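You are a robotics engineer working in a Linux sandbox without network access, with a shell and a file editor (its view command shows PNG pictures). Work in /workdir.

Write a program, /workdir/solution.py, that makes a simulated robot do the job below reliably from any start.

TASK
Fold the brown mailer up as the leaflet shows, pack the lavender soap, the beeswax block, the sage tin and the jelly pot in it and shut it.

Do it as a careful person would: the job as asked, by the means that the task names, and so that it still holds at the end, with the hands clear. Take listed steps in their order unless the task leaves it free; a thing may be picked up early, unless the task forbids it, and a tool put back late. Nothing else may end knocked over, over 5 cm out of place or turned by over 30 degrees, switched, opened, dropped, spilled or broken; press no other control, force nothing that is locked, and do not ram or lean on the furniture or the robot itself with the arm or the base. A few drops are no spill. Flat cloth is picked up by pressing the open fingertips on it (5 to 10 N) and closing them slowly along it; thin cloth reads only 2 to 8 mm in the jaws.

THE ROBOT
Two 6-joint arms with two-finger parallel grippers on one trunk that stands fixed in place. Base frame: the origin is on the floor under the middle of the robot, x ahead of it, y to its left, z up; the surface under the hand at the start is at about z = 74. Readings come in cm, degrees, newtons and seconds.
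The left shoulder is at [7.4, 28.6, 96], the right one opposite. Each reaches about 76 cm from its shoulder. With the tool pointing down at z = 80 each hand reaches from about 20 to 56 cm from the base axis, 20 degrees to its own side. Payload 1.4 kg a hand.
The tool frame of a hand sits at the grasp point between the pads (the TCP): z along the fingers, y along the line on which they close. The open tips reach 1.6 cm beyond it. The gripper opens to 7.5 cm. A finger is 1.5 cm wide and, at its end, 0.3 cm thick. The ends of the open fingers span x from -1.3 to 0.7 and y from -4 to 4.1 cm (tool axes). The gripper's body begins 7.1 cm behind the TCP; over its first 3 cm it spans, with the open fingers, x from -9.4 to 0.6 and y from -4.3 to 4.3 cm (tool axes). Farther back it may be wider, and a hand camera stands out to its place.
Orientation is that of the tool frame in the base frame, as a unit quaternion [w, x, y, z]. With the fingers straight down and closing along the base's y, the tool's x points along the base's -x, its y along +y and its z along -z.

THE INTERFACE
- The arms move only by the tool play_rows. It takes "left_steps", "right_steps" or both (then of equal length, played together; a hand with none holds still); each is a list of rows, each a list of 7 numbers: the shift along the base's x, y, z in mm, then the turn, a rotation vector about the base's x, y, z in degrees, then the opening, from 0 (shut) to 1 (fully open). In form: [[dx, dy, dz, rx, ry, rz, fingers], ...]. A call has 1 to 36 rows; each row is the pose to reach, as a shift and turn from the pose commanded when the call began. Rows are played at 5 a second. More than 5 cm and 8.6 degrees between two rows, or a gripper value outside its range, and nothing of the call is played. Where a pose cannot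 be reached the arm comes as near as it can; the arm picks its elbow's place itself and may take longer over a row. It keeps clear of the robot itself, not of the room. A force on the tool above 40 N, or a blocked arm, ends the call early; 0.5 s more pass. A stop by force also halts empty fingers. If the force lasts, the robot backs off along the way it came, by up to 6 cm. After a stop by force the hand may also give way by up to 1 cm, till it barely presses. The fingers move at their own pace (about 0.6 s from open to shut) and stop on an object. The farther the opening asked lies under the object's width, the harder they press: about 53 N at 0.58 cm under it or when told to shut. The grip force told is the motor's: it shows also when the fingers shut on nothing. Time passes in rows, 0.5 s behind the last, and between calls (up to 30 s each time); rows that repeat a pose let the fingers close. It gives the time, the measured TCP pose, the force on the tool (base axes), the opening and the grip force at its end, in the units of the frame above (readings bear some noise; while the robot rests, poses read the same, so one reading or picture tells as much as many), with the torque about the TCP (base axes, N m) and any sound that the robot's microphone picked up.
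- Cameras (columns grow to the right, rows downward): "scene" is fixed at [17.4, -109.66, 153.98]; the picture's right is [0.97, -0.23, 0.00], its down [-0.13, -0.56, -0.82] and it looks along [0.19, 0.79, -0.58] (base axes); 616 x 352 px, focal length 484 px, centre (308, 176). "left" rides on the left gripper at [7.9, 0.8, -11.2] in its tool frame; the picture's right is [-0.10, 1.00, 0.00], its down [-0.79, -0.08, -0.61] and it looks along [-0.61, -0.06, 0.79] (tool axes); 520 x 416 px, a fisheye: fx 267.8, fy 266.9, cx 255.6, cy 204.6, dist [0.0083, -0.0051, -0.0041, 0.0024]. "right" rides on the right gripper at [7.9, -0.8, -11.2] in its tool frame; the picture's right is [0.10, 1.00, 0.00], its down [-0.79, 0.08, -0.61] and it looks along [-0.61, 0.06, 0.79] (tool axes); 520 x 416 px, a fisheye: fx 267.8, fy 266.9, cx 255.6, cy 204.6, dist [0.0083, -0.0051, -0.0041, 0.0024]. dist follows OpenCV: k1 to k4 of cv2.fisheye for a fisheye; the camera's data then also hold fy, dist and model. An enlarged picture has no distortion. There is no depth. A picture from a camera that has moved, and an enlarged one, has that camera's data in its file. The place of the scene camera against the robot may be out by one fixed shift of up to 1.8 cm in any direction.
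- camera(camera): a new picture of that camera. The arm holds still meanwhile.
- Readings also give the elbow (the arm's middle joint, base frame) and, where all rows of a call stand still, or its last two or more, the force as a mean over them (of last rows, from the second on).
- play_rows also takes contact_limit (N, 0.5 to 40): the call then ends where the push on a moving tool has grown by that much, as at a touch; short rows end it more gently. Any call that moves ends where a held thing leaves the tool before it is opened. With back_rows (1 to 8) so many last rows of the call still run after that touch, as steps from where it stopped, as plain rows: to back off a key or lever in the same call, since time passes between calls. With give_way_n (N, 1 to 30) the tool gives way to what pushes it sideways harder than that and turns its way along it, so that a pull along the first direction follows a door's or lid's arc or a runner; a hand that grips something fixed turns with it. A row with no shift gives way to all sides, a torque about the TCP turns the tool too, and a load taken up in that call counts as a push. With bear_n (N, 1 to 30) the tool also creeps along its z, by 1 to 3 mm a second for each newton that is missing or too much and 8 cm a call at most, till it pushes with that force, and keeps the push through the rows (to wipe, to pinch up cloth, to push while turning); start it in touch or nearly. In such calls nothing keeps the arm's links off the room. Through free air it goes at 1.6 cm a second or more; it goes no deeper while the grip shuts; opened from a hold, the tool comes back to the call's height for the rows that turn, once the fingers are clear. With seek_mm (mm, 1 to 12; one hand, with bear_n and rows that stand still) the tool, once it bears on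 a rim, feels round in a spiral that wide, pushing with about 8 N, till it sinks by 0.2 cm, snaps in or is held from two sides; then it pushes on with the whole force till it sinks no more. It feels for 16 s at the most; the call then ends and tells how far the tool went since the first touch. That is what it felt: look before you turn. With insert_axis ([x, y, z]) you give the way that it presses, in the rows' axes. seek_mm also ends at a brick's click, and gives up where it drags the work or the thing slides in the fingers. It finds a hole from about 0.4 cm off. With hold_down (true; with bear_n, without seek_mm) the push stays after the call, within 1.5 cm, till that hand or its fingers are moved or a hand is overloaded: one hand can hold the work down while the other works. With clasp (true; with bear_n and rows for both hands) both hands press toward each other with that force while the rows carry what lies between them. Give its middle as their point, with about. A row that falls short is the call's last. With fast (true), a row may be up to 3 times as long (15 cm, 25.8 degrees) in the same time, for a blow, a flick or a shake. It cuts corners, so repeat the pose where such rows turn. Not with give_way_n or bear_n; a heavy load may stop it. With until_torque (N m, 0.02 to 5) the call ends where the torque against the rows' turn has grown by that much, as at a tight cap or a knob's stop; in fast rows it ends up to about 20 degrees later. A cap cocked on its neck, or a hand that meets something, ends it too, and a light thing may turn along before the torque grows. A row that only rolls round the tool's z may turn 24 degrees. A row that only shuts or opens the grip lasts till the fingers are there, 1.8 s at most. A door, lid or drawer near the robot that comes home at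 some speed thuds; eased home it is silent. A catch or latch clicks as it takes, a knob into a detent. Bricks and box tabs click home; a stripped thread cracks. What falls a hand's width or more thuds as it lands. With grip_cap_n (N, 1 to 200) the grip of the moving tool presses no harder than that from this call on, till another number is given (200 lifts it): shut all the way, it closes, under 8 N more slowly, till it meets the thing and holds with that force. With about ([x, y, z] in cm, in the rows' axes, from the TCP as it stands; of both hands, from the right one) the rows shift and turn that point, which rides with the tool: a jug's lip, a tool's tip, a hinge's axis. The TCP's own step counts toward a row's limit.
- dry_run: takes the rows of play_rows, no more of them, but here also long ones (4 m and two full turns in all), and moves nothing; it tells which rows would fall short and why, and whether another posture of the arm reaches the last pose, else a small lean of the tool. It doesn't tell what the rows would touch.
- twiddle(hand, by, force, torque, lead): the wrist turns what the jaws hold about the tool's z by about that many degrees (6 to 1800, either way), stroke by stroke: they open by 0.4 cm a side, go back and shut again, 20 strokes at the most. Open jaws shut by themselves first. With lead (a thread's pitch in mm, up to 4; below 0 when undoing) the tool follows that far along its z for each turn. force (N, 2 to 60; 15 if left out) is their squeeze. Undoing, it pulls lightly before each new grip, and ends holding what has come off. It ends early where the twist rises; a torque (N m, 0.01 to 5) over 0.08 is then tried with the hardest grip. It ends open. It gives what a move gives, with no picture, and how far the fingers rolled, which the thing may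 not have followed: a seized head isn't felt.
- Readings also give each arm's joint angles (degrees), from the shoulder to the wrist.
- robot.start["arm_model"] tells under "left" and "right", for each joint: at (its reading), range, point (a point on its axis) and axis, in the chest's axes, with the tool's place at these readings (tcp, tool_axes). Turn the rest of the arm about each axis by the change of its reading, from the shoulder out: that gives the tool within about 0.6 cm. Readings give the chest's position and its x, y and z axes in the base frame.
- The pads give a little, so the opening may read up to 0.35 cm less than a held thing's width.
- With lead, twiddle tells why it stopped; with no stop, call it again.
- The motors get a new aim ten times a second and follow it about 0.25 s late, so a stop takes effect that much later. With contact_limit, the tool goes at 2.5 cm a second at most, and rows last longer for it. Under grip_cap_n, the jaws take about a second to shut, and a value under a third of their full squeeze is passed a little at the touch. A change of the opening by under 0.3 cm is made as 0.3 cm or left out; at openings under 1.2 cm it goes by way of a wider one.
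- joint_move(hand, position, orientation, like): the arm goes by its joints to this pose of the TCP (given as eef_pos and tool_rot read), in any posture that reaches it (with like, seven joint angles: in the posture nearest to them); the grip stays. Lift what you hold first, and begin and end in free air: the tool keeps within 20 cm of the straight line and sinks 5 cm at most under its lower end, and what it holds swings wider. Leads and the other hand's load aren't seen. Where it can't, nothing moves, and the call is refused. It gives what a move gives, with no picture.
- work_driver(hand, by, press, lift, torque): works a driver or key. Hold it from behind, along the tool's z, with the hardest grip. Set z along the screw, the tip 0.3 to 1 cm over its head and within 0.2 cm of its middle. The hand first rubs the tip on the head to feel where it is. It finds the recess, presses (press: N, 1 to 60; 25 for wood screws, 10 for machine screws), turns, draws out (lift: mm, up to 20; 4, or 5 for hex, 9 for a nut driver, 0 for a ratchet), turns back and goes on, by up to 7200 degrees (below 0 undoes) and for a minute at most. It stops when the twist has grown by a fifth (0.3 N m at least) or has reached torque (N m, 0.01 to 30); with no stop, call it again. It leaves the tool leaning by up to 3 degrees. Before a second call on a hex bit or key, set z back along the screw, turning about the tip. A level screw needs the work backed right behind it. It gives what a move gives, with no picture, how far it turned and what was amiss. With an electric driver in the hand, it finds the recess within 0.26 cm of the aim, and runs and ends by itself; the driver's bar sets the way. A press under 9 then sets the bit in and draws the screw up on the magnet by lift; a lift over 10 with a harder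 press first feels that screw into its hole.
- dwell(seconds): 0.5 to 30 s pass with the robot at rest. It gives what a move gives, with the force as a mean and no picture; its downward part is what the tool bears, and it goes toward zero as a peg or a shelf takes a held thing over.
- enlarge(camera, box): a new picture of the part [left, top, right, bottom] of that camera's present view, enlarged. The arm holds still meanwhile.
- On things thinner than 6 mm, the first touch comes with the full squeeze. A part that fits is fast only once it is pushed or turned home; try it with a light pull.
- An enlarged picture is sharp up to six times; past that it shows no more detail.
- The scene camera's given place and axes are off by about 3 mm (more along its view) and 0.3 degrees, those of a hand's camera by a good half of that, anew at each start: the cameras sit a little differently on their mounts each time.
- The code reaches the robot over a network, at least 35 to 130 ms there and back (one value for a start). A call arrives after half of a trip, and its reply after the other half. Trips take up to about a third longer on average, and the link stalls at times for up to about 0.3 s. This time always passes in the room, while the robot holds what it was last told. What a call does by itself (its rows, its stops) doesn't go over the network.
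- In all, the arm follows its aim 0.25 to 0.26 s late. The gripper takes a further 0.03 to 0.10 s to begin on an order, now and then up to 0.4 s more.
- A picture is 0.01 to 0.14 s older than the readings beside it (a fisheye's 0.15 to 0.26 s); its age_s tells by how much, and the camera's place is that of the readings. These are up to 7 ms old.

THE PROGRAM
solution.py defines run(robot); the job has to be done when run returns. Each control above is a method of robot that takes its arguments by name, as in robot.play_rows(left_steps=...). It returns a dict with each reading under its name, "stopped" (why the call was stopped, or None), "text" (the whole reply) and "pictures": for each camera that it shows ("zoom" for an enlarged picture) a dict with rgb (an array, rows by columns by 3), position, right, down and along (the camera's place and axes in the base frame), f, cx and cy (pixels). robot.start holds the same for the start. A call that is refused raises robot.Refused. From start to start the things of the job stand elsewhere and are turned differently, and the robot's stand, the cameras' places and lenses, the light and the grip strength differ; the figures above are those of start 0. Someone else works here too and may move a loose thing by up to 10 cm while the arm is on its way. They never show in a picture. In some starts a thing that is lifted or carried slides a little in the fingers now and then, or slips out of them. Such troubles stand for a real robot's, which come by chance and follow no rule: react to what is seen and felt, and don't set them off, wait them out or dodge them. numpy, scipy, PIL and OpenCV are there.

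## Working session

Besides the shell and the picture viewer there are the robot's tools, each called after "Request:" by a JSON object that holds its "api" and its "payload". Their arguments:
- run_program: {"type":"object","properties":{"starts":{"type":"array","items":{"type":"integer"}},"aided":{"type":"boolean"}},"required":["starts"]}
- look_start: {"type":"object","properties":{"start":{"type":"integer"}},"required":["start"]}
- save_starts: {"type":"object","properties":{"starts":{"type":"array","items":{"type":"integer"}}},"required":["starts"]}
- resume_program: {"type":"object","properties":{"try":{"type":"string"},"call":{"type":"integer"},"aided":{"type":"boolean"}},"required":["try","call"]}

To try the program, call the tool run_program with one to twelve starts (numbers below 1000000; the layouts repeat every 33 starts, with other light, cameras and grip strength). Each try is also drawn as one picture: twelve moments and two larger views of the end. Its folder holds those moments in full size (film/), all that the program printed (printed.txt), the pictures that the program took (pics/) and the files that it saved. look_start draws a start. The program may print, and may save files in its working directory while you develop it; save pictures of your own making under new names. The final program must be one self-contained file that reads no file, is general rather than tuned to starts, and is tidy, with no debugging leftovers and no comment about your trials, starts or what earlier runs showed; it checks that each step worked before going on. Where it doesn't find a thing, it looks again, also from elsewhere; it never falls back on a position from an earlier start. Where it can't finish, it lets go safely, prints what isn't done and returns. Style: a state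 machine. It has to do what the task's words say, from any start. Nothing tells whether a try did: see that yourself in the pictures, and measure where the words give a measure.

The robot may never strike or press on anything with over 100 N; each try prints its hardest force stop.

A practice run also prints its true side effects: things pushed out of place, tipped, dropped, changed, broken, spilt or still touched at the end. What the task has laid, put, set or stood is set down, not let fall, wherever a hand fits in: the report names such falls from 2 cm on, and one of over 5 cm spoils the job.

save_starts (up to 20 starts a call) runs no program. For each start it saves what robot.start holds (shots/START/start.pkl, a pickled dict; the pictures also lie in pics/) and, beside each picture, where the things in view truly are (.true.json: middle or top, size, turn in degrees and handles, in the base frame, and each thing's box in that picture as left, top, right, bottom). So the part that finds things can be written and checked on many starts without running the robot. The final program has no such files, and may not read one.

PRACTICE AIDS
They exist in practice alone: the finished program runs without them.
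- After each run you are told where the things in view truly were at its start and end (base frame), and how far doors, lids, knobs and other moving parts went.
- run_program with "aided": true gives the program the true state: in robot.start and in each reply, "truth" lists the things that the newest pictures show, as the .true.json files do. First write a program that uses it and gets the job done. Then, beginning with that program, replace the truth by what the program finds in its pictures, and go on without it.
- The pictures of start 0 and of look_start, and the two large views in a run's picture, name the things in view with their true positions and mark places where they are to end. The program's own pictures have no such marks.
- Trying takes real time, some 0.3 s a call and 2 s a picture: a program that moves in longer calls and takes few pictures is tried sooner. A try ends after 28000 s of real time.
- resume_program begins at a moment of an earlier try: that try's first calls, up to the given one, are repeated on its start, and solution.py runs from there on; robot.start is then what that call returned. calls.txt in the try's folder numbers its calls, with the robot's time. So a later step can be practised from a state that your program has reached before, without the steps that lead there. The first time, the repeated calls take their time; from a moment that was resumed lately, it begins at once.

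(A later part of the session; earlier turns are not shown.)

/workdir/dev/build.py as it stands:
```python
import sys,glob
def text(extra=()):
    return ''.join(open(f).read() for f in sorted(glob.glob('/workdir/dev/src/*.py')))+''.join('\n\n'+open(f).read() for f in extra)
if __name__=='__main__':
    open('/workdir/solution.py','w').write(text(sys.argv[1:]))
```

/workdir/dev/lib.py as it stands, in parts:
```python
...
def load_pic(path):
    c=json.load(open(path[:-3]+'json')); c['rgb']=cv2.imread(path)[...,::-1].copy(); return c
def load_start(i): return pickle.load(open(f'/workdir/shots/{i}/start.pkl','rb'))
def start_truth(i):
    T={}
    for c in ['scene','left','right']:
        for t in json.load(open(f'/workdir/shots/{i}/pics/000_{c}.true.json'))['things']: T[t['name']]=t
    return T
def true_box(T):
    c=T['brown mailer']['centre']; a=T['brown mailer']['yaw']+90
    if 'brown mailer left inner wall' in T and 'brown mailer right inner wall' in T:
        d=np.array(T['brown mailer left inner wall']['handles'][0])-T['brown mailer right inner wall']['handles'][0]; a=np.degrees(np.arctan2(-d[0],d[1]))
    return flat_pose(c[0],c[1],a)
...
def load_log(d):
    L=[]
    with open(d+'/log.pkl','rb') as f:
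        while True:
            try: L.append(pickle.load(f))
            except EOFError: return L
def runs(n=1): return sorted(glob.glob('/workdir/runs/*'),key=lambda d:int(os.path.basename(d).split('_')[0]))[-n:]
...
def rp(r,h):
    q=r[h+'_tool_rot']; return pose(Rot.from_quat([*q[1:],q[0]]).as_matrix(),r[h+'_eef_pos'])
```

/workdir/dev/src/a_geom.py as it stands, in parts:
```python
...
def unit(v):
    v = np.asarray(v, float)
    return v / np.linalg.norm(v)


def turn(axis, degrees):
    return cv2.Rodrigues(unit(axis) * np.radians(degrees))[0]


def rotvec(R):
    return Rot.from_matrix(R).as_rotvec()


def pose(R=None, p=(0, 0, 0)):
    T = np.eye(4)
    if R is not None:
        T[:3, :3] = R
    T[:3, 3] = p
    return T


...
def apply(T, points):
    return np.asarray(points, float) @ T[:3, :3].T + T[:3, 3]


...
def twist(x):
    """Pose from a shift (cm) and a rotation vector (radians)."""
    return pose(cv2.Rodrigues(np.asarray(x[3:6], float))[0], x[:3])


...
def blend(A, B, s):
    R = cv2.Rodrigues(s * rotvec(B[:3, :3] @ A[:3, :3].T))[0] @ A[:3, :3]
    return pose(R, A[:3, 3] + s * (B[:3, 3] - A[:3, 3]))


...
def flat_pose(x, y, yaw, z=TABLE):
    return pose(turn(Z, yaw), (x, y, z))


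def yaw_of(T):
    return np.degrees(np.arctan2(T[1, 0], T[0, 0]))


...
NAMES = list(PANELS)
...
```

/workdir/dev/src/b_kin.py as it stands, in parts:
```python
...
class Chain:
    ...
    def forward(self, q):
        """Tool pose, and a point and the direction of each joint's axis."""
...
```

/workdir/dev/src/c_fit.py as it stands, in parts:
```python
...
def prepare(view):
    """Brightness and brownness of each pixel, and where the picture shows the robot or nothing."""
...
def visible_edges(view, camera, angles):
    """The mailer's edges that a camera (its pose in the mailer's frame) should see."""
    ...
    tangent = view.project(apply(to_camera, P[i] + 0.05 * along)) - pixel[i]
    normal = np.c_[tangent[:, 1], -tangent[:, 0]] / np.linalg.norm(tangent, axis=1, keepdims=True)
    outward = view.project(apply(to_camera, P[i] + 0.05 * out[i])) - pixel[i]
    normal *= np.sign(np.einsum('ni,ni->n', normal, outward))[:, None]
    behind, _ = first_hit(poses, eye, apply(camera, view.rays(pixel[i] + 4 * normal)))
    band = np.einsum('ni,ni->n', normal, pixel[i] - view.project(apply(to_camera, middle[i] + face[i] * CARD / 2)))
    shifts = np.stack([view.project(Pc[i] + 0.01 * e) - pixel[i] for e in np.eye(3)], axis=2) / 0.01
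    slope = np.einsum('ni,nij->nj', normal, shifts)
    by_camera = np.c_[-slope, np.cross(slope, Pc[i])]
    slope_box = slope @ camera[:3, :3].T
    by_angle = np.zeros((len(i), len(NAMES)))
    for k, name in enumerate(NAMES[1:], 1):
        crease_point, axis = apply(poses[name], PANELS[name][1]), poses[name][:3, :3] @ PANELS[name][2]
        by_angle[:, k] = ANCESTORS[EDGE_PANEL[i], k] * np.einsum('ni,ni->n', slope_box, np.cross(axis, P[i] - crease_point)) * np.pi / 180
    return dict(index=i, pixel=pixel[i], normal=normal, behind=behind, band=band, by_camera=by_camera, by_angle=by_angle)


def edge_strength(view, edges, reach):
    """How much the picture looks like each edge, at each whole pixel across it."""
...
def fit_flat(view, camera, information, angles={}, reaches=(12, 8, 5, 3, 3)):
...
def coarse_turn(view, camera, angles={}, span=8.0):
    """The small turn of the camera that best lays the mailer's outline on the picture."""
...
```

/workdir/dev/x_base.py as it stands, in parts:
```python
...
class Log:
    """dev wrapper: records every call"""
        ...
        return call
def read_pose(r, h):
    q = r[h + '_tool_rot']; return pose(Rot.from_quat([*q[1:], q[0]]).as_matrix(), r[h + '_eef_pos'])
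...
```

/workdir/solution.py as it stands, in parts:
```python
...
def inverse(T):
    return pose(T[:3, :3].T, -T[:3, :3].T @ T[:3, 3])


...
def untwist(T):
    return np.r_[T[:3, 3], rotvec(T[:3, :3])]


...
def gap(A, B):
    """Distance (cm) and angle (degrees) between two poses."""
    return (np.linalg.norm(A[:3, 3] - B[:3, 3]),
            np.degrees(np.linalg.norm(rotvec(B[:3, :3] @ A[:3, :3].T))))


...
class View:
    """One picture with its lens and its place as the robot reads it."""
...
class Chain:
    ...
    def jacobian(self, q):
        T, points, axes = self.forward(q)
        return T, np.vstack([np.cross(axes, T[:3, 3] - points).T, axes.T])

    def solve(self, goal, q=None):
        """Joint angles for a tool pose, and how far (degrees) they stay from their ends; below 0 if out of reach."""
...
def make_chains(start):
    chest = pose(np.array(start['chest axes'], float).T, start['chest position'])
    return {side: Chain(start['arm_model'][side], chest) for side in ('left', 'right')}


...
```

```bash
cd /workdir
cat > dev/t3.py <<'E'
from lib import *
info=np.diag([1/2.**2]*3+[1/.1**2]*3)
data=[]
for d in glob.glob('/workdir/runs/009_*'):
    i=int(d.split('start')[1]); L=load_log(d); B=true_box(start_truth(i)); ch=make_chains(L[0]['r'])
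    for k,e in enumerate(L):
        if e['name']!='camera': continue
        h=e['kw']['camera']; v=View(load_pic(f"{d}/pics/{e['n']:03d}_{h}.png")); c0=inverse(B)@v.read_pose
        c=coarse_turn(v,c0); c,n,H,ee=fit_flat(v,c,info)
        r=e['r'] if h+'_eef_pos' in e['r'] else L[k-1]['r']
        Tt=rp(r,h); q=np.array(r[h+'_joint angles'])[ch[h].used]
        E=inverse(Tt)@B@c@inverse(v.read_pose)@Tt; x=untwist(E)
        F,J=ch[h].jacobian(q)
        dq=np.degrees(np.linalg.solve(J,np.r_[Tt[:3,:3]@x[:3],Tt[:3,:3]@x[3:]]))
        sd=np.sqrt(np.diag(np.linalg.inv(H+info)))
        data.append(dict(i=i,h=h,q=q,Tt=Tt,cam=B@c,read=v.read_pose,H=H,n=n,B=B))
        if i==8: print(i,h,int(n),x[:3],np.degrees(x[3:]),'dq',dq,'q',np.round(q),'fk %.2f %.2f'%gap(F,Tt))
pickle.dump(data,open('cal.pkl','wb'))
print(L[4]['r'].keys())
E
cd dev; python3 t3.py
```

```text
Traceback (most recent call last):
  File "/workdir/dev/t3.py", line 8, in <module>
    h=e['kw']['camera']; v=View(load_pic(f"{d}/pics/{e['n']:03d}_{h}.png")); c0=inverse(B)@v.read_pose
                                ~~~~~~~~^^^^^^^^^^^^^^^^^^^^^^^^^^^^^^^^^^
  File "/workdir/dev/lib.py", line 5, in load_pic
    c=json.load(open(path[:-3]+'json')); c['rgb']=cv2.imread(path)[...,::-1].copy(); return c
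                ~~~~^^^^^^^^^^^^^^^^^^
FileNotFoundError: [Errno 2] No such file or directory: '/workdir/runs/009_start8/pics/003_left.json'
```

```bash
cd /workdir; head -8 runs/009_start8/calls.txt; ls runs/009_start8/pics/*.png | xargs -n1 basename | tr '\n' ' '; cd dev; python3 -c "
from lib import *
L=load_log('/workdir/runs/009_start8')
print([(e['n'],e['name']) for e in L[:12]]); print(L[3]['r'].keys()); print(L[3]['r']['text'][:300]); print(L[2]['r'].keys())"
```

```text
1 2.2 s play_rows
2 5.2 s play_rows
3 5.2 s camera
4 8.2 s play_rows
5 8.3 s camera
6 10.3 s play_rows
7 10.4 s camera
8 12.8 s play_rows
000_left.png 000_right.png 000_scene.png 004_left.png 006_left.png 009_left.png 011_left.png 014_left.png 016_left.png 018_left.png 021_left.png 023_left.png 025_left.png 027_left.png 030_left.png 032_left.png 034_left.png 037_left.png 039_left.png 042_left.png 044_left.png 049_right.png 052_right.png 054_right.png 057_right.png 059_right.png 062_right.png 064_right.png 067_right.png 069_right.png 071_right.png 074_right.png 076_right.png 079_right.png 081_right.png 083_right.png 086_right.png 088_right.png 090_right.png [(0, 'start'), (1, 'play_rows'), (2, 'play_rows'), (3, 'camera'), (4, 'play_rows'), (5, 'camera'), (6, 'play_rows'), (7, 'camera'), (8, 'play_rows'), (9, 'camera'), (10, 'play_rows'), (11, 'camera')]
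dict_keys(['stopped', 'text', 'taken', 'truth'])
taken
dict_keys(['stopped', 'text', 'time', 'left_eef_pos', 'left_tool_rot', 'left_force', 'left_ft_torque', 'left_width', 'left_grip_force', 'left_joint angles', 'left_elbow', 'right_eef_pos', 'right_tool_rot', 'right_force', 'right_ft_torque', 'right_width', 'right_grip_force', 'right_joint angles', 'right_elbow', "left joints allow a turn about the tool's z of", 'chest position', 'chest axes', 'truth'])
```

```bash
cd /workdir/dev; python3 - <<'E'
s=open('lib.py').read()
s=s.replace("""            except EOFError: return L""","""            except (EOFError,pickle.UnpicklingError): break
    fs=[f for f in sorted(glob.glob(d+'/pics/*.png'),key=lambda f:int(os.path.basename(f).split('_')[0])) if not os.path.basename(f).startswith('000')]
    pe=[e for e in L if e['name'] in('camera','enlarge')]
    for e,f in zip(pe[::-1],fs[::-1]): e['pic']=f
    return L""")
open('lib.py','w').write(s)
s=open('t3.py').read()
s=s.replace("""load_pic(f"{d}/pics/{e['n']:03d}_{h}.png")""","load_pic(e['pic'])").replace("print(L[4]['r'].keys())","")
open('t3.py','w').write(s)
E
python3 t3.py; df -h /workdir | tail -1
```

```text
8 left 211 [-0.66 -1.   -0.32] [-1.37 -4.69 -2.92] dq [ 0.42 -4.53  6.37 -6.27 -2.14  3.79] q [ 42.  33.  88.  49.  84. -43.] fk 0.05 0.06
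8 left 229 [-0.11 -1.7  -0.13] [ 5.   -1.9  -3.72] dq [ 0.37 -4.52  8.36 -8.58 -2.62  2.59] q [ 46.  55.  42.  74. 108.  39.] fk 0.07 0.13
8 left 210 [-0.35 -0.7  -0.32] [ 1.28 -4.6  -3.4 ] dq [-0.1  -5.73 10.46 -9.03 -2.1   3.24] q [ 35.  52.  53.  51.  91. -10.] fk 0.08 0.12
8 left 219 [ 0.8  -1.14 -0.51] [ 5.06 -1.17 -2.32] dq [ 0.84 -4.61  6.97 -7.07 -2.01  2.77] q [40. 43. 70. 62. 95. 54.] fk 0.01 0.03
8 left 212 [-0.08 -1.17 -0.53] [ 1.67 -4.3  -3.98] dq [ 0.28 -5.81 10.01 -8.03 -2.47  3.66] q [ 43.  49.  59.  51.  99. -13.] fk 0.05 0.15
8 left 154 [-0.06 -1.16 -0.27] [ 4.42 -2.6  -3.85] dq [ 0.16 -5.29  9.91 -9.29 -2.69  2.11] q [ 34.  56.  51.  55. 114.  27.] fk 0.07 0.10
8 left 161 [ 0.42 -0.74 -0.98] [ 3.05 -3.04 -3.88] dq [ 0.33 -5.09  8.42 -7.17 -1.93  3.15] q [ 33.  45.  80.  30. 105.  16.] fk 0.06 0.08
8 left 210 [-0.88 -0.87 -0.26] [-1.94 -4.51 -2.75] dq [ 0.54 -4.44  6.3  -6.32 -2.11  3.7 ] q [ 45.  36.  82.  54.  85. -50.] fk 0.03 0.04
8 left 191 [-0.96 -1.01  0.2 ] [-0.65 -5.5  -3.36] dq [ 0.34 -5.08  8.99 -8.38 -3.29  2.9 ] q [ 45.  55.  60.  67. 100. -43.] fk 0.04 0.09
8 left 194 [-0.44 -1.06 -0.7 ] [-0.58 -4.   -1.77] dq [ 0.45 -4.14  6.72 -6.21 -1.71  2.55] q [ 47.  38.  91.  24.  84. -37.] fk 0.09 0.19
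8 left 173 [-0.67 -1.12 -0.4 ] [ 0.12 -5.28 -1.19] dq [ 0.56 -5.07  8.36 -8.37 -1.82  2.64] q [ 48.  44.  73.  42.  79. -21.] fk 0.04 0.07
8 left 210 [-0.91 -1.23 -0.33] [-1.07 -4.96 -3.17] dq [ 0.72 -5.46  9.4  -8.12 -2.65  3.37] q [ 47.  52.  64.  53.  97. -46.] fk 0.03 0.08
8 left 223 [-0.25 -0.88 -0.43] [-1.14 -4.38 -0.92] dq [ 0.11 -5.58  9.3  -8.17 -1.6   2.32] q [ 34.  46.  73.  46.  73. -36.] fk 0.02 0.07
8 left 196 [ 0.75 -1.33 -0.92] [ 5.02 -1.53 -2.58] dq [ 0.93 -5.2   8.63 -8.03 -2.03  2.7 ] q [45. 47. 66. 46. 99. 46.] fk 0.03 0.09
8 left 229 [-0.37 -0.48 -0.26] [ 1.51 -5.14 -1.99] dq [-0.5  -5.32  8.96 -8.73 -2.05  3.16] q [23. 52. 63. 59. 71. -6.] fk 0.08 0.14
8 left 228 [-0.71 -0.47 -0.73] [-3.26 -3.43 -2.09] dq [-0.18 -4.99  7.52 -6.77 -2.34  2.99] q [ 32.  41.  79.  44.  75. -72.] fk 0.06 0.07
8 left 193 [ 0.52 -1.17 -0.88] [ 4.83 -2.35 -3.13] dq [ 0.78 -5.06  7.52 -7.25 -2.16  2.71] q [ 37.  40.  77.  48. 104.  38.] fk 0.04 0.12
8 left 218 [-0.61 -0.96 -0.07] [-1.64 -4.77 -3.92] dq [ 0.25 -5.38  8.99 -7.98 -2.49  3.76] q [ 42.  50.  66.  61.  95. -49.] fk 0.05 0.07
8 right 194 [-0.34 -0.44  0.06] [ 0.23  0.79 -3.53] dq [-0.6   0.99 -1.95  1.58 -0.61 -3.96] q [ 35.  42.  68.  50. 101.  46.] fk 0.08 0.18
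8 right 195 [-0.37  0.17 -0.02] [-0.75  0.54 -3.49] dq [-0.28  1.39 -2.75  1.02 -0.94 -3.88] q [ 34.  46.  60.  67. 114.  48.] fk 0.04 0.07
8 right 177 [-0.54 -0.34 -0.02] [-0.65 -0.43 -2.52] dq [ 0.42  1.88 -3.58  2.31 -0.56 -2.05] q [ 21.  63.  47.  77.  95. -82.] fk 0.09 0.19
8 right 187 [ 0.16 -0.55  0.05] [-0.42  1.49 -3.88] dq [-0.46  1.   -1.7   2.27 -0.65 -4.54] q [20. 39. 95. 22. 81.  2.] fk 0.03 0.11
8 right 160 [-0.28 -0.08  0.24] [-0.81  0.16 -1.99] dq [ 0.36  0.87 -1.55  1.4  -0.08 -1.91] q [ 16.  39.  88.  28.  72. -62.] fk 0.08 0.09
8 right 152 [-0.58 -0.24  0.57] [-0.51  0.1  -3.86] dq [ -0.52   8.26 -15.71   7.2   -0.58  -4.41] q [ 27.  75.  21.  76. 101.  29.] fk 0.04 0.15
8 right 154 [ 0.13 -0.19  0.03] [-1.39  0.4  -2.19] dq [-0.37  0.84 -1.59  2.12 -0.46 -2.39] q [ 41.  30. 108.  29.  97. -59.] fk 0.08 0.17
8 right 190 [-0.66 -0.54  0.01] [-0.51 -1.05 -3.83] dq [-0.08  1.05 -2.25  0.67 -1.07 -4.03] q [ 26.  43.  68.  54. 103. -38.] fk 0.07 0.08
8 right 174 [-0.19 -0.58 -0.07] [-0.84  0.34 -3.79] dq [-0.48  1.43 -2.91  1.97 -0.73 -4.14] q [ 51.  47.  60.  70. 104. -18.] fk 0.07 0.07
8 right 206 [-0.31 -0.54 -0.06] [ 0.01  0.7  -3.38] dq [-0.44  1.66 -3.13  2.17 -0.16 -3.82] q [28. 51. 58. 66. 90. 11.] fk 0.09 0.16
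8 right 137 [-0.   -0.49 -0.11] [-0.39 -0.22 -1.96] dq [-0.3   1.16 -2.05  1.25 -0.29 -2.32] q [ 36.  46.  70.  73.  77. -70.] fk 0.04 0.10
8 right 190 [-0.2  -0.2   0.11] [-1.2  0.4 -3.7] dq [ 0.03  1.67 -3.05  2.46 -0.67 -3.86] q [ 20.  49.  61.  54.  80. -39.] fk 0.05 0.08
8 right 123 [-0.18 -0.21  0.05] [-0.22  1.15 -4.4 ] dq [-0.46  0.77 -1.54  1.47 -0.94 -4.52] q [ 25.  24. 119.  22. 115.  35.] fk 0.09 0.16
8 right 137 [-0.35 -0.7   0.02] [ 0.47  0.79 -2.67] dq [-0.71  0.75 -1.79  1.9  -0.07 -3.26] q [ 43.  30. 107.  16.  92.  14.] fk 0.04 0.11
8 right 210 [-1.   -0.38 -0.06] [-0.08 -1.09 -3.41] dq [-0.4   1.18 -2.4   0.2   0.14 -3.63] q [30. 43. 69. 60. 80. 14.] fk 0.02 0.11
8 right 198 [ 0.25 -0.26  0.02] [-0.55  1.79 -3.82] dq [-0.29  0.95 -1.54  2.05 -1.23 -3.93] q [29. 39. 82. 43. 97. 21.] fk 0.11 0.10
8 right 185 [-0.56 -0.02  0.22] [-0.56 -0.18 -3.48] dq [-0.18  1.49 -2.48  0.57 -0.46 -3.71] q [27. 56. 58. 60. 97. 24.] fk 0.02 0.15
8 right 194 [-0.6  -0.32  0.15] [-0.16  0.28 -3.3 ] dq [-0.49  2.19 -4.    1.92 -0.33 -3.78] q [29. 56. 49. 68. 97. 27.] fk 0.02 0.14
/dev/vda        252G  1.5G   80G   2% /
```

```bash
cd /workdir/dev; cat > t4.py <<'E'
from lib import *
data=pickle.load(open('cal.pkl','rb'))
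def feats(ch,q,Tt,model,dirn=None):
    F,J=ch.jacobian(q); R=Tt[:3,:3]
    Jt=np.vstack([R.T@J[:3],R.T@J[3:]])
    cols=[];sd=[]
    if 'q' in model: cols+=list(Jt.T); sd+=[.06]*6
    if 'tool' in model: cols+=list(np.eye(6)); sd+=[.5]*3+[.03]*3
    if 'tt' in model: cols+=list(np.eye(6)[:3]); sd+=[.5]*3
    if 'base' in model:
        for e in np.eye(3): cols.append(np.r_[R.T@e,0,0,0]); sd.append(1)
    if 'baser' in model:
        for e in np.eye(3): cols.append(np.r_[R.T@np.cross(e,Tt[:3,3]-ch.points[0]),R.T@e]); sd.append(.02)
    if 'rq' in model:
        for k in (3,4,5): cols.append(np.r_[0,0,0,Jt[3:,k]]); sd.append(.06)
    if 'gain' in model:
        for k in range(6): cols.append(Jt[:,k]*np.radians(q[k]-[35,45,70,50,90,0][k])); sd.append(.03)
    if 'sin' in model:
        for k in range(6): 
            for f in (np.sin,np.cos): cols.append(Jt[:,k]*f(np.radians(q[k]))); sd.append(.02)
    if 'sag' in model:
        _,P,A=ch.forward(q)
        com=apply(Tt,[-4,0,-12])
        for k in (1,2,3,4): cols.append(Jt[:,k]*np.dot(np.cross(com-P[k],-Z),A[k])/30); sd.append(.03)
    if 'back' in model:
        for k in range(6): cols.append(Jt[:,k]*dirn[k]); sd.append(.01)
    return np.array(cols).T,np.array(sd)
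for model in (['q'],['q','tt'],['q','tool'],['q','tt','base'],['q','tool','base','baser'],['q','rq','tt','base'],['q','tt','base','gain'],['q','tt','base','sag'],['q','tt','base','back'],['q','tool','base','back','sag'],['q','tool','base','back','gain'],['q','tool','base','back','sin']):
    out=[];ps=[]
    for i in (7,8):
        ch=make_chains(load_start(i))
        for h in ('left','right'):
            D=[d for d in data if d['i']==i and d['h']==h]
            A=[];b=[];Ws=[]
            for k,d in enumerate(D):
                if k==0: continue
                dirn=np.sign(d['q']-D[k-1]['q'])
                Fm,sd=feats(ch[h],d['q'],d['Tt'],model,dirn)
                x=untwist(inverse(d['Tt'])@d['cam']@inverse(d['read'])@d['Tt'])
                A.append(Fm);b.append(x)
            W=np.array([10]*3+[200]*3)
            A=np.array(A)*W[None,:,None];b=np.array(b)*W
            def sol(m): 
                AA=A[m].reshape(-1,A.shape[2]); return np.linalg.solve(AA.T@AA+np.diag(1/sd**2),AA.T@b[m].ravel())
            res=np.array([(b[k]-A[k]@sol(np.arange(len(b))!=k))/W for k in range(len(b))])
            out.append(res); ps.append((sol(np.arange(len(b))>=0),sd))
    r=np.sqrt((np.vstack(out)**2).mean(0)); print(model,r[:3],np.degrees(r[3:]))
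    if len(model)==5 and 'sag' in model:
        for p,sd in ps: print('   ',np.where(sd<.1,np.degrees(p),p))
E
python3 t4.py
```

```text
['q'] [0.36 0.27 0.2 ] [0.55 0.7  0.76]
['q', 'tt'] [0.3  0.22 0.18] [0.56 0.69 0.75]
['q', 'tool'] [0.29 0.22 0.17] [0.55 0.7  0.75]
['q', 'tt', 'base'] [0.26 0.16 0.14] [0.5  0.68 0.74]
['q', 'tool', 'base', 'baser'] [0.26 0.16 0.14] [0.5  0.69 0.76]
['q', 'rq', 'tt', 'base'] [0.26 0.16 0.15] [0.5  0.68 0.74]
['q', 'tt', 'base', 'gain'] [0.26 0.17 0.12] [0.4  0.55 0.58]
['q', 'tt', 'base', 'sag'] [0.26 0.17 0.14] [0.46 0.6  0.74]
['q', 'tt', 'base', 'back'] [0.21 0.17 0.13] [0.34 0.44 0.33]
['q', 'tool', 'base', 'back', 'sag'] [0.2  0.18 0.13] [0.37 0.42 0.33]
    [-0.01 -0.96  1.35 -4.17  1.3   0.24 -0.1   0.02 -0.34  0.   -0.07 -0.12 -1.4  -0.13 -0.19  0.41 -0.68  3.37  2.65 -0.13 -0.02  0.1  -0.38 -0.35 -0.75]
    [-0.15 -0.47  2.27 -1.16  0.35 -0.52 -0.26  0.12  0.11 -0.1   0.07 -0.17  0.02  0.18  0.1   0.37 -1.61  1.11  1.41 -0.12 -0.17 -0.08 -0.43 -0.28 -0.71]
    [-0.6  -0.55  3.38 -8.01 -2.17  1.86  0.07 -0.24 -0.35  0.34 -0.23 -0.23 -1.54  0.4   1.6   0.55 -0.07  0.76  1.83  0.02  0.02  0.05 -0.24 -0.32 -0.5 ]
    [-0.16 -2.62 -0.09  1.35 -0.24 -2.48 -0.36  0.02 -0.33 -0.29 -0.35 -0.61  0.47  0.09 -0.67  1.62 -0.22  1.42  1.62 -0.14 -0.02  0.24 -0.49 -0.28 -0.68]
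['q', 'tool', 'base', 'back', 'gain'] [0.21 0.17 0.12] [0.35 0.43 0.34]
['q', 'tool', 'base', 'back', 'sin'] [0.22 0.17 0.12] [0.36 0.44 0.35]
```

```bash
cd /workdir/dev
cat > t5.py <<'E'
from lib import *
for d in glob.glob('/workdir/runs/009_*'):
    L=load_log(d); ch=make_chains(L[0]['r']); cmd={h:rp(L[0]['r'],h) for h in ch}; qp={h:None for h in ch}
    rows=[]
    for e in L:
        if e['name']!='play_rows': continue
        for h in ch:
            if h+'_steps' in e['kw']:
                S=e['kw'][h+'_steps']; C=cmd[h]
                f=lambda r: pose(cv2.Rodrigues(np.radians(r[3:6]))[0]@C[:3,:3],C[:3,3]+np.array(r[:3])/10)
                cmd[h]=f(S[-1]); q=np.array(e['r'][h+'_joint angles'])[ch[h].used]
                qr,_=ch[h].solve(rp(e['r'],h),q); qc,_=ch[h].solve(cmd[h],q); qb,_=ch[h].solve(f(S[max(0,len(S)-4)]),q)
                rows.append((h,qr-qc,qc-qb,rp(e['r'],h)[:3,3]-cmd[h][:3,3],e['r'][h+'_force']))
    for h in ch:
        R=[r for r in rows if r[0]==h]
        E=np.array([r[1] for r in R]); D=np.sign(np.array([r[2] for r in R]))
        co=np.array([np.polyfit(D[:,k],E[:,k],1) for k in range(6)])
        print(d[-6:],h,'slope',co[:,0],'bias',co[:,1],'res',(E-D*co[:,0]-co[:,1]).std(0),'pos',np.mean([r[3] for r in R],0),np.std([r[3] for r in R],0),'F',np.std([r[4] for r in R],0))
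E
python3 t5.py
```

```text
start8 left slope [-0.11 -1.26 -0.7  -0.86 -0.85 -0.85] bias [-0.11  0.19  0.28  0.01  0.01  0.  ] res [0.12 0.5  0.3  0.2  0.37 0.24] pos [-0.    0.19 -0.11] [0.25 0.29 0.83] F [2.73 2.03 0.83]
start8 right slope [-0.19 -0.99 -0.59 -0.75 -0.61 -1.02] bias [-0.01  0.13 -0.02  0.13  0.    0.14] res [0.16 0.54 0.48 0.43 0.28 0.29] pos [-0.02 -0.03  0.  ] [0.29 0.27 0.57] F [2.71 1.43 0.79]
start7 left slope [-0.16 -1.14 -0.85 -0.86 -0.68 -1.05] bias [-0.17  0.21  0.18  0.12 -0.1   0.06] res [0.17 0.59 0.42 0.3  0.31 0.24] pos [ 0.    0.16 -0.15] [0.3  0.21 0.47] F [2.23 2.16 0.71]
start7 right slope [-0.28 -1.27 -0.67 -0.71 -0.78 -0.99] bias [-0.03  0.05 -0.04  0.17  0.01  0.06] res [0.19 0.56 0.88 0.44 0.33 0.39] pos [ 0.02 -0.04 -0.05] [0.27 0.29 0.7 ] F [2.83 2.33 0.71]
```

```bash
cd /workdir/dev; cat >> t5.py <<'E'
print()
for d in glob.glob('/workdir/runs/009_*'):
    L=load_log(d); ch=make_chains(L[0]['r']); cmd={h:rp(L[0]['r'],h) for h in ch}
    rows=[]
    for e in L:
        if e['name']!='play_rows': continue
        for h in ch:
            if h+'_steps' in e['kw']:
                S=e['kw'][h+'_steps']; C=cmd[h]; r=S[-1]
                cmd[h]=pose(cv2.Rodrigues(np.radians(r[3:6]))[0]@C[:3,:3],C[:3,3]+np.array(r[:3])/10)
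                q=np.array(e['r'][h+'_joint angles'])[ch[h].used]
                qr,_=ch[h].solve(rp(e['r'],h),q); qc,_=ch[h].solve(cmd[h],q)
                _,J=ch[h].jacobian(qr); J[:3]/=100
                rows.append((h,np.radians(qc-qr),-J.T@np.r_[e['r'][h+'_force'],e['r'][h+'_ft_torque']]))
    for h in ch:
        E=np.array([r[1] for r in rows if r[0]==h]); T=np.array([r[2] for r in rows if r[0]==h])
        co=np.array([np.polyfit(E[:,k],T[:,k],1) for k in range(6)])
        print(h,'kp',co[:,0],'b',co[:,1],'res',(T-E*co[:,0]-co[:,1]).std(0),'max',abs(T).max(0))
E
python3 t5.py | tail -4
```

```text
left kp [ 25.26 -11.52  67.   -32.42   2.97   3.  ] b [ 0.04 -0.17  0.27 -0.09 -0.01  0.02] res [0.18 0.41 0.49 0.63 0.08 0.09] max [0.47 1.04 1.62 1.44 0.17 0.17]
right kp [  4.15 -11.93  58.84 -18.51   2.31   1.55] b [ 0.07 -0.28 -0.22 -0.27  0.   -0.01] res [0.26 0.3  0.46 0.64 0.11 0.1 ] max [0.44 0.89 1.48 1.24 0.27 0.29]
left kp [ -0.38 -10.87  54.24 -36.87   1.63   2.73] b [ 0.05 -0.17 -0.03 -0.15 -0.01 -0.01] res [0.24 0.26 0.42 0.41 0.11 0.08] max [0.51 0.73 1.48 1.24 0.19 0.2 ]
right kp [ 11.08 -11.77  37.67 -40.53   0.43   3.83] b [ 0.07 -0.22 -0.17 -0.12 -0.    0.03] res [0.19 0.36 0.77 0.64 0.1  0.09] max [0.44 1.01 1.54 1.46 0.2  0.25]
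```

```bash
cd /workdir/dev; python3 - <<'E'
s=open('t5.py').read()
i=s.index("                rows.append((h,np.radians(qc-qr)")
s=s[:i]+'''                rows.append((h,-np.linalg.inv(J.T)*np.radians(qc-qr),np.r_[e['r'][h+'_force'],e['r'][h+'_ft_torque']]))
    for h in ch:
      for sl in (slice(0,3),slice(3,6)):
        A=np.vstack([r[1][sl] for r in rows if r[0]==h]); b=np.hstack([r[2][sl] for r in rows if r[0]==h])
        kp=np.linalg.lstsq(A,b,rcond=None)[0]; print(h,kp,(b-A@kp).reshape(-1,3).std(0),b.reshape(-1,3).std(0))
'''
open('t5.py','w').write(s)
E
python3 t5.py | tail -8
```

```text
left [21.52 19.28 12.25 -1.34 -4.31 -5.79] [0.75 0.63 0.61] [2.73 2.03 0.83]
left [-5.93 -0.18 -0.41  1.52  2.22  1.08] [0.02 0.02 0.02] [0.05 0.04 0.03]
right [ 16.8   31.9   -1.8    8.45 -18.55   2.81] [1.02 0.68 1.  ] [2.71 1.43 0.79]
right [-6.69  0.39 -0.15  0.86  2.03  0.83] [0.03 0.03 0.02] [0.04 0.04 0.03]
left [ 8.38 19.62 12.77  4.9  24.38  2.01] [0.74 0.73 0.56] [2.23 2.16 0.71]
left [-0.22 -0.14 -0.26  1.42  1.84  1.46] [0.03 0.02 0.02] [0.03 0.03 0.04]
right [ 5.11 25.11 -0.9   4.35  1.33  5.64] [1.34 1.25 0.84] [2.83 2.33 0.71]
right [-5.82 -0.   -0.25  1.14  1.68  1.63] [0.02 0.02 0.02] [0.03 0.04 0.04]
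```

```bash
cd /workdir/dev; cat > src/d_world.py <<'E'


# ---------------------------------------------------------------- what the robot believes

SIDES = ('left', 'right')
SIGN = {'left': 1, 'right': -1}
OTHER = {'left': 'right', 'right': 'left'}
OFFSET_SPREAD = np.array([0.6, 1.5, 2.5, 3.5, 2.0, 2.5])
PLAY_SPREAD = np.array([0.15, 0.3, 0.4, 0.55, 0.4, 0.75])
JOINT_FRICTION = np.array([0.18, 1.1, 0.7, 0.8, 0.7, 0.95])
BOX, FOLDS = slice(36, 42), slice(42, 42 + len(NAMES))


def read_pose(reply, side):
    w, x, y, z = reply[side + '_tool_rot']
    return pose(Rot.from_quat([x, y, z, w]).as_matrix(), reply[side + '_eef_pos'])


class Belief:
    """Kalman estimate of each arm's errors (joint offsets, foot, tool, play in the
    gears), of the mailer's pose and of its fold angles."""

    def __init__(self, chains):
        self.chains = chains
        self.box = flat_pose(38, 0, 0)
        self.x = np.zeros(FOLDS.stop)
        arm = np.r_[OFFSET_SPREAD, [1.2] * 3, [0.3] * 3, PLAY_SPREAD]
        self.P = np.diag(np.r_[arm, arm, 20, 20, 0.02, 0.001, 0.001, 1.0, [0.2] * len(NAMES)] ** 2)
        for side in SIDES:
            q, _ = chains[side].solve(pose(turn(Z, -30 * SIGN[side]) @ np.diag([-1.0, 1, -1]), (35, 12 * SIGN[side], 85)))
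            J = self.arm_jacobian(side, q, self.tool(side, q)[:3, 3])[:3]
            self.P = np.linalg.inv(np.linalg.inv(self.P) + J.T @ J / 0.6 ** 2)

    def copy(self):
        other = object.__new__(Belief)
        other.chains, other.box, other.x, other.P = self.chains, self.box.copy(), self.x.copy(), self.P.copy()
        return other

    def errors(self, side):
        x = self.x[18 * SIDES.index(side):]
        return x[:6] + x[12:18], x[6:9], x[9:12]

    def tool(self, side, q):
        """Where the tool truly is at these joint readings."""
        joints, foot, tip = self.errors(side)
        return pose(p=foot) @ self.chains[side].forward(q + joints)[0] @ pose(p=tip)

    def joints_for(self, side, T, near):
        joints, foot, tip = self.errors(side)
        chain = self.chains[side]
        q, room = chain.solve(pose(p=-foot) @ T @ pose(p=-tip), None if near is None else near + joints)
        q = q - joints
        return q, room if room <= -90 else min((q - chain.range[:, 0]).min(), (chain.range[:, 1] - q).min())

    def arm_jacobian(self, side, q, point):
        """Shift and turn (base axes) of a point on the hand for each entry of the state."""
        joints, foot, _ = self.errors(side)
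        T, points, axes = self.chains[side].forward(q + joints)
        J, k = np.zeros((6, len(self.x))), 18 * SIDES.index(side)
        J[:, k:k + 6] = J[:, k + 12:k + 18] = np.vstack([np.cross(axes, point - foot - points).T, axes.T]) * np.pi / 180
        J[:3, k + 6:k + 9] = np.eye(3)
        J[:3, k + 9:k + 12] = T[:3, :3]
        return J

    def camera(self, side, q, mount):
        """A hand camera's pose in the mailer's frame, and how it changes with the state."""
        C = self.tool(side, q) @ mount
        J = self.arm_jacobian(side, q, C[:3, 3])
        axes = self.box[:3, :3]
        J[:3, 36:39] = -axes
        J[:3, 39:42] = -np.cross(axes.T, C[:3, 3] - self.box[:3, 3]).T
        J[3:, 39:42] = -axes
        return inverse(self.box) @ C, np.vstack([C[:3, :3].T @ J[:3], C[:3, :3].T @ J[3:]])

    def shifted(self, dx):
        other = self.copy()
        other.x = self.x + dx
        other.x[BOX] = 0
        other.box = self.box @ twist(dx[BOX])
        return other

    @property
    def angles(self):
        return dict(zip(NAMES, self.x[FOLDS]))

    def reset(self, i, spread):
        self.P[i, :] = self.P[:, i] = 0
        self.P[i, i] = spread ** 2

    def expect(self, name, angle, spread):
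        i = FOLDS.start + NAMES.index(name)
        self.x[i] = angle
        self.reset(i, spread)

    def nudged(self, shift, degrees):
        """The mailer may have slid by about this much."""
        for i, spread in ((36, shift), (37, shift), (41, np.radians(degrees))):
            self.P[i, i] += spread ** 2

    def joints_moved(self, side, travel):
        """The play in a joint is taken up anew as it moves."""
        k = 18 * SIDES.index(side) + 12
        keep = np.ones(len(self.x))
        keep[k:k + 6] = np.exp(-np.abs(travel) / 6.0)
        self.x *= keep
        self.P = self.P * np.outer(keep, keep)
        self.P[range(k, k + 6), range(k, k + 6)] += (1 - keep[k:k + 6] ** 2) * PLAY_SPREAD ** 2


def refine(prior, guess_dx, shot, reaches=(10, 6, 4, 3, 3)):
    """Draws the belief onto the edges in one picture."""
    view = shot['view']
    prepare(view)
    information = np.linalg.inv(prior.P)
    dx, total = guess_dx.copy(), information
    for reach in reaches:
        now = prior.shifted(dx)
        camera, by_state = now.camera(shot['side'], shot['q'], shot['mount'])
        edges = visible_edges(view, camera, now.angles)
        edges = {k: v[edges['behind'] < 0] for k, v in edges.items()}
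        if len(edges['index']) < 10:
            return prior, 0.0
        s = edge_strength(view, edges, reach)
        k = np.clip(s.argmax(axis=1), 1, 2 * reach - 1)
        n = np.arange(len(k))
        a, b, c = s[n, k - 1], s[n, k], s[n, k + 1]
        miss = k - reach + np.clip(0.5 * (a - c) / np.minimum(a - 2 * b + c, -1e-6), -1, 1)
        trust = np.clip((b - 0.06) / 0.15, 0, 1) * (a > 0) * (c > 0)
        J = edges['by_camera'] @ by_state
        J[:, FOLDS] = edges['by_angle']
        step = np.zeros(len(dx))
        for scale in (reach, reach / 2, reach / 4):
            w = trust / (1 + ((miss - J @ step) / max(scale, 0.8)) ** 2) ** 2 / 4
            total = information + J.T @ (w[:, None] * J)
            step = np.linalg.solve(total, J.T @ (w * miss) - information @ dx)
        dx += step
    result = prior.shifted(dx)
    result.P = np.linalg.inv(total)
    return result, 4 * w.sum()


def observe(prior, shot):
    camera, J = prior.camera(shot['side'], shot['q'], shot['mount'])
    turned = coarse_turn(shot['view'], camera, prior.angles)
    S = J @ prior.P @ J.T
    spread = np.degrees(np.sqrt(S[3, 3] + S[4, 4]))
    dx = np.zeros(len(prior.x))
    if spread > 1.5:
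        dx = prior.P @ J.T @ np.linalg.solve(S + np.diag([1e-4] * 3 + [1e-6] * 3), untwist(inverse(camera) @ turned))
    return refine(prior, dx, shot)
E
cat > src/e_body.py <<'E'


# ---------------------------------------------------------------- moving the arms

OPEN = 7.5
TIP = 1.6


class Trouble(Exception):
    """A step did not go as it should."""


class Arm:
    def __init__(self, side, chain, reply):
        self.side, self.chain = side, chain
        self.q = np.array(reply[side + '_joint angles'], float)[chain.used]
        self.read(reply)
        self.command = self.read_pose
        self.aim = self.q.copy()
        self.lead = np.zeros(6)
        self.grip = min(self.width, OPEN)

    def read(self, reply):
        self.read_pose = read_pose(reply, self.side)
        self.q, _ = self.chain.solve(self.read_pose, np.array(reply[self.side + '_joint angles'], float)[self.chain.used])
        self.width = reply[self.side + '_width']
        self.force = np.array(reply[self.side + '_force'], float)


class Body:
    """The two arms, moved by where their tools truly are."""

    def __init__(self, robot):
        self.robot = robot
        chains = make_chains(robot.start)
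        self.arms = {side: Arm(side, chains[side], robot.start) for side in SIDES}
        self.belief = Belief(chains)
        self.sounds = []

    def tool(self, side):
        return self.belief.tool(side, self.arms[side].q)

    def aimed(self, side):
        return self.belief.tool(side, self.arms[side].aim)

    def take(self, reply):
        for side, arm in self.arms.items():
            before = arm.q
            arm.read(reply)
            self.belief.joints_moved(side, arm.q - before)
        self.reply = reply

    def play(self, plans, **options):
        """Plays rows of (joint aim, lead against friction, opening) for one or both arms."""
        length = len(next(iter(plans.values())))
        for first in range(0, length, 36):
            steps, ends = {}, {}
            for side, plan in plans.items():
                arm, rows = self.arms[side], []
                for aim, lead, grip in plan[first:first + 36]:
                    T = arm.chain.forward(np.clip(aim + lead, arm.chain.range[:, 0] + 2.5, arm.chain.range[:, 1] - 2.5))[0]
                    rows.append([*(10 * (T[:3, 3] - arm.command[:3, 3])).tolist(),
                                 *np.degrees(rotvec(T[:3, :3] @ arm.command[:3, :3].T)).tolist(), float(np.clip(grip / OPEN, 0, 1))])
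                steps[side + '_steps'], ends[side] = rows, (T, aim, lead, grip)
            reply = self.robot.play_rows(**steps, **options)
            self.take(reply)
            cut_short = reply['stopped'] or 'out of reach' in reply['text']
            for side in plans:
                arm = self.arms[side]
                arm.command, arm.aim, arm.lead, arm.grip = ends[side]
                if cut_short:
                    arm.command, arm.aim, arm.lead = arm.read_pose, arm.q.copy(), np.zeros(6)
            if cut_short:
                return False
        return True

    def move(self, paths, grips=None, speed=2.5, hold=0, **options):
        """Takes the tools through poses (base frame), the two in step; speed is in cm a row."""
        paths = {side: [self.aimed(side)] + (path if isinstance(path, list) else [path]) for side, path in paths.items()}
        legs = max(len(path) for path in paths.values()) - 1
        plans = {side: [] for side in paths}
        for side, path in paths.items():
            path += [path[-1]] * (legs + 1 - len(path))
        counts = [int(max(max(d / speed, a / min(6.5, 4 * speed)) for d, a in (gap(p[i], p[i + 1]) for p in paths.values()))) + 1
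                  for i in range(legs)]
        for side, path in paths.items():
            arm = self.arms[side]
            grip = (grips or {}).get(side, arm.grip)
            widths = [arm.grip] + grip if isinstance(grip, list) else [grip] * (legs + 1)
            q, lead = arm.aim, arm.lead
            for i, count in enumerate(counts):
                for s in np.arange(1, count + 1) / count:
                    aim, room = self.belief.joints_for(side, blend(path[i], path[i + 1], s), q)
                    if room < 1.0:
                        raise Trouble(f'the {side} hand cannot reach {np.round(path[i + 1][:3, 3], 1)}')
                    lead = np.clip(lead + np.clip(3 * (aim - q), -0.6, 0.6), -0.85 * JOINT_FRICTION, 0.85 * JOINT_FRICTION)
                    q = aim
                    plans[side].append((q, lead, widths[i] + s * (widths[i + 1] - widths[i])))
            plans[side] += [plans[side][-1]] * hold
        return self.play(plans, **options)

    def settle(self, sides, within=0.12, tries=3):
        """Works off what joint friction has left between aim and reading; in free air only."""
        for _ in range(tries):
            plans = {}
            for side in sides:
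                arm = self.arms[side]
                distance, angle = gap(self.tool(side), self.aimed(side))
                if distance > within or angle > 10 * within:
                    miss = arm.aim - arm.q
                    pull = arm.lead + miss
                    back = (miss * pull < 0.25 * JOINT_FRICTION * np.abs(miss)) & (np.abs(miss) > 0.15)
                    lead = np.where(back, np.sign(miss) * 0.7 * JOINT_FRICTION, arm.lead + 0.9 * miss)
                    plans[side] = [(arm.aim, np.clip(lead, -2.5 * JOINT_FRICTION, 2.5 * JOINT_FRICTION), arm.grip)]
            if not plans:
                return
            self.play(plans)

    def shoot(self, side):
        view = View(self.robot.camera(camera=side)['pictures'][side])
        arm = self.arms[side]
        return dict(side=side, view=view, q=arm.q.copy(), mount=inverse(arm.read_pose) @ view.read_pose, width=arm.width)

    def look(self, side):
        shot = self.shoot(side)
        self.belief, support = observe(self.belief, shot)
        return support


def hand(tip, along, back):
    """Tool pose with the fingers' ends at tip, pointing along, the camera's side towards back."""
    z = unit(along)
    x = unit(np.asarray(back, float) - z * np.dot(back, z))
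    return pose(np.array([x, np.cross(z, x), z]).T, np.asarray(tip, float) - TIP * z)


def heading(degrees):
    return np.array([np.cos(np.radians(degrees)), np.sin(np.radians(degrees)), 0.0])


def leaning(towards, degrees):
    """Finger direction: down, leaning by degrees towards a heading."""
    return heading(towards) * np.sin(np.radians(degrees)) - Z * np.cos(np.radians(degrees))
E
python3 - <<'E'
s=open('x_base.py').read()
s=s[:s.index('def read_pose')]
s+='''
np.set_printoptions(precision=2, suppress=True, linewidth=200)
TN = {'front wall': 'front', 'back wall': 'back', 'lid': 'lid', 'tuck flap': 'tuck'}
for _s, _n in (('L', 'left'), ('R', 'right')):
    TN.update({_n + ' outer wall': 'outer' + _s, _n + ' wall top': 'top' + _s, _n + ' inner wall': 'inner' + _s, _n + ' front ear': 'frontear' + _s, _n + ' back ear': 'backear' + _s, _n + ' lid wing': 'wing' + _s})
def truth_of(r):
    T = {t['name']: t for t in r.get('truth', [])}
    return T.get('brown mailer'), {TN[n[13:]]: t['now'] for n, t in T.items() if n[13:] in TN}
def tell(b, tag, *sides):
    m, a = truth_of(b.robot.last)
    s = ' '.join('%s tip %s aim %s F %s w %.2f' % (h[0], apply(inverse(b.belief.box) @ b.tool(h), [0, 0, TIP]), apply(inverse(b.belief.box) @ b.aimed(h), [0, 0, TIP]), np.round(b.arms[h].force), b.arms[h].width) for h in sides)
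    snd = [l for l in b.robot.last['text'].split('\\n') if 'sound' in l or 'heard' in l]
    print('#%d' % b.robot.n, tag, s, '|', m and (m['centre'], m['yaw'] + 90, m['tilt']), {k: round(v) for k, v in a.items() if abs(v) > 1.5}, b.robot.last['stopped'] or '', *snd)
def zoom(b, point=None, size=45):
    c = b.robot.r.start['pictures']['scene'] if not hasattr(b, 'scene') else b.scene
    p = (b.belief.box[:3, 3] + [0, 0, 4] if point is None else apply(b.belief.box, point)) - c['position']; z = p @ c['along']
    u = c['cx'] + c['f'] * (p @ c['right']) / z; v = c['cy'] + c['f'] * (p @ c['down']) / z; w = max(52, c['f'] * size / z / 2)
    return b.robot.enlarge(camera='scene', box=[int(max(0, u - w)), int(max(0, v - w * .57)), int(min(616, u + w)), int(min(352, v + w * .57))])
def dev_start(robot):
    b = Body(Log(robot)); m, _ = truth_of(robot.start)
    b.belief.box = flat_pose(m['centre'][0], m['centre'][1], m['yaw'] + 90)
    for i, s in ((36, .5), (37, .5), (41, .01)): b.belief.reset(i, s)
    return b
def save_state(b, tag):
    pickle.dump((b.belief.x, b.belief.P, b.belief.box, {h: (a.command, a.aim, a.lead, a.grip) for h, a in b.arms.items()}, b.robot.n), open('state_%s.pkl' % tag, 'wb'))
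    print('STATE', tag, 'at call', b.robot.n)
'''
open('x_base.py','w').write(s)
E
cat > x_e1.py <<'E'
def run(robot):
    b = dev_start(robot)
    B = lambda T: b.belief.box @ T
    for h in SIDES:
        s = SIGN[h]
        b.move({h: B(hand([0, 22 * s, 16], leaning(-90 * s, 10), heading(180 - 50 * s)))}, {h: 0}); print(b.look(h))
    for h in SIDES:
        s = SIGN[h]
        b.move({h: B(hand([0, 12 * s, 8], leaning(-90 * s, 20), heading(180 - 80 * s)))}); print(b.look(h))
        b.move({h: B(hand([4, 16 * s, 8], leaning(-90 * s, 0), heading(180 - 10 * s)))}); print(b.look(h))
    print(b.belief.box[:3, 3], yaw_of(b.belief.box), b.belief.x[:18], b.belief.x[18:36])
    # right holds the floor
    H = lambda z: B(hand([1, -5, z], leaning(90, 25), heading(-110)))
    b.move({'right': H(2)}); tell(b, 'hover', 'right'); b.settle(['right']); tell(b, 'settled', 'right'); print(b.look('right')); tell(b, 'looked', 'right')
    for z in (0.3, -0.2, -0.7, -1.2):
        b.move({'right': H(z)}, speed=.5); tell(b, 'down', 'right')
    b.look('right'); tell(b, 'looked', 'right')
    # left lifts the front wall
    F = lambda u, z: B(hand([u, 6.5, z], leaning(0, 8), heading(90)))
    b.move({'left': [F(-10, 8), F(-14, 2)]}); tell(b, 'hover', 'left'); b.settle(['left']); tell(b, 'settled', 'left'); print(b.look('left')); tell(b, 'looked', 'left')
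    save_state(b, 'a')
    b.move({'left': F(-13.6, -0.4)}, speed=.5); tell(b, 'down', 'left')
    b.move({'left': F(-12.0, -0.3)}, speed=.3); tell(b, 'in', 'left'); b.look('left'); tell(b, 'looked', 'left')
    for a in (5, 12, 20, 35, 50, 70, 90):
        r = 5.6; b.move({'left': F(-6.15 - .3 - r * np.cos(np.radians(a)), -0.3 + 5.4 * np.sin(np.radians(a)))}, speed=.4); b.robot.camera(camera='left'); tell(b, 'arc %d' % a, 'left')
    zoom(b)
    b.move({'left': F(-13, 5)}, speed=1); b.robot.camera(camera='left'); tell(b, 'released', 'left')
    b.robot.dwell(seconds=5); b.robot.camera(camera='left'); tell(b, 'later', 'left')
E
cd ..; python3 dev/build.py dev/x_base.py dev/x_e1.py
```

```text
(no output)
```

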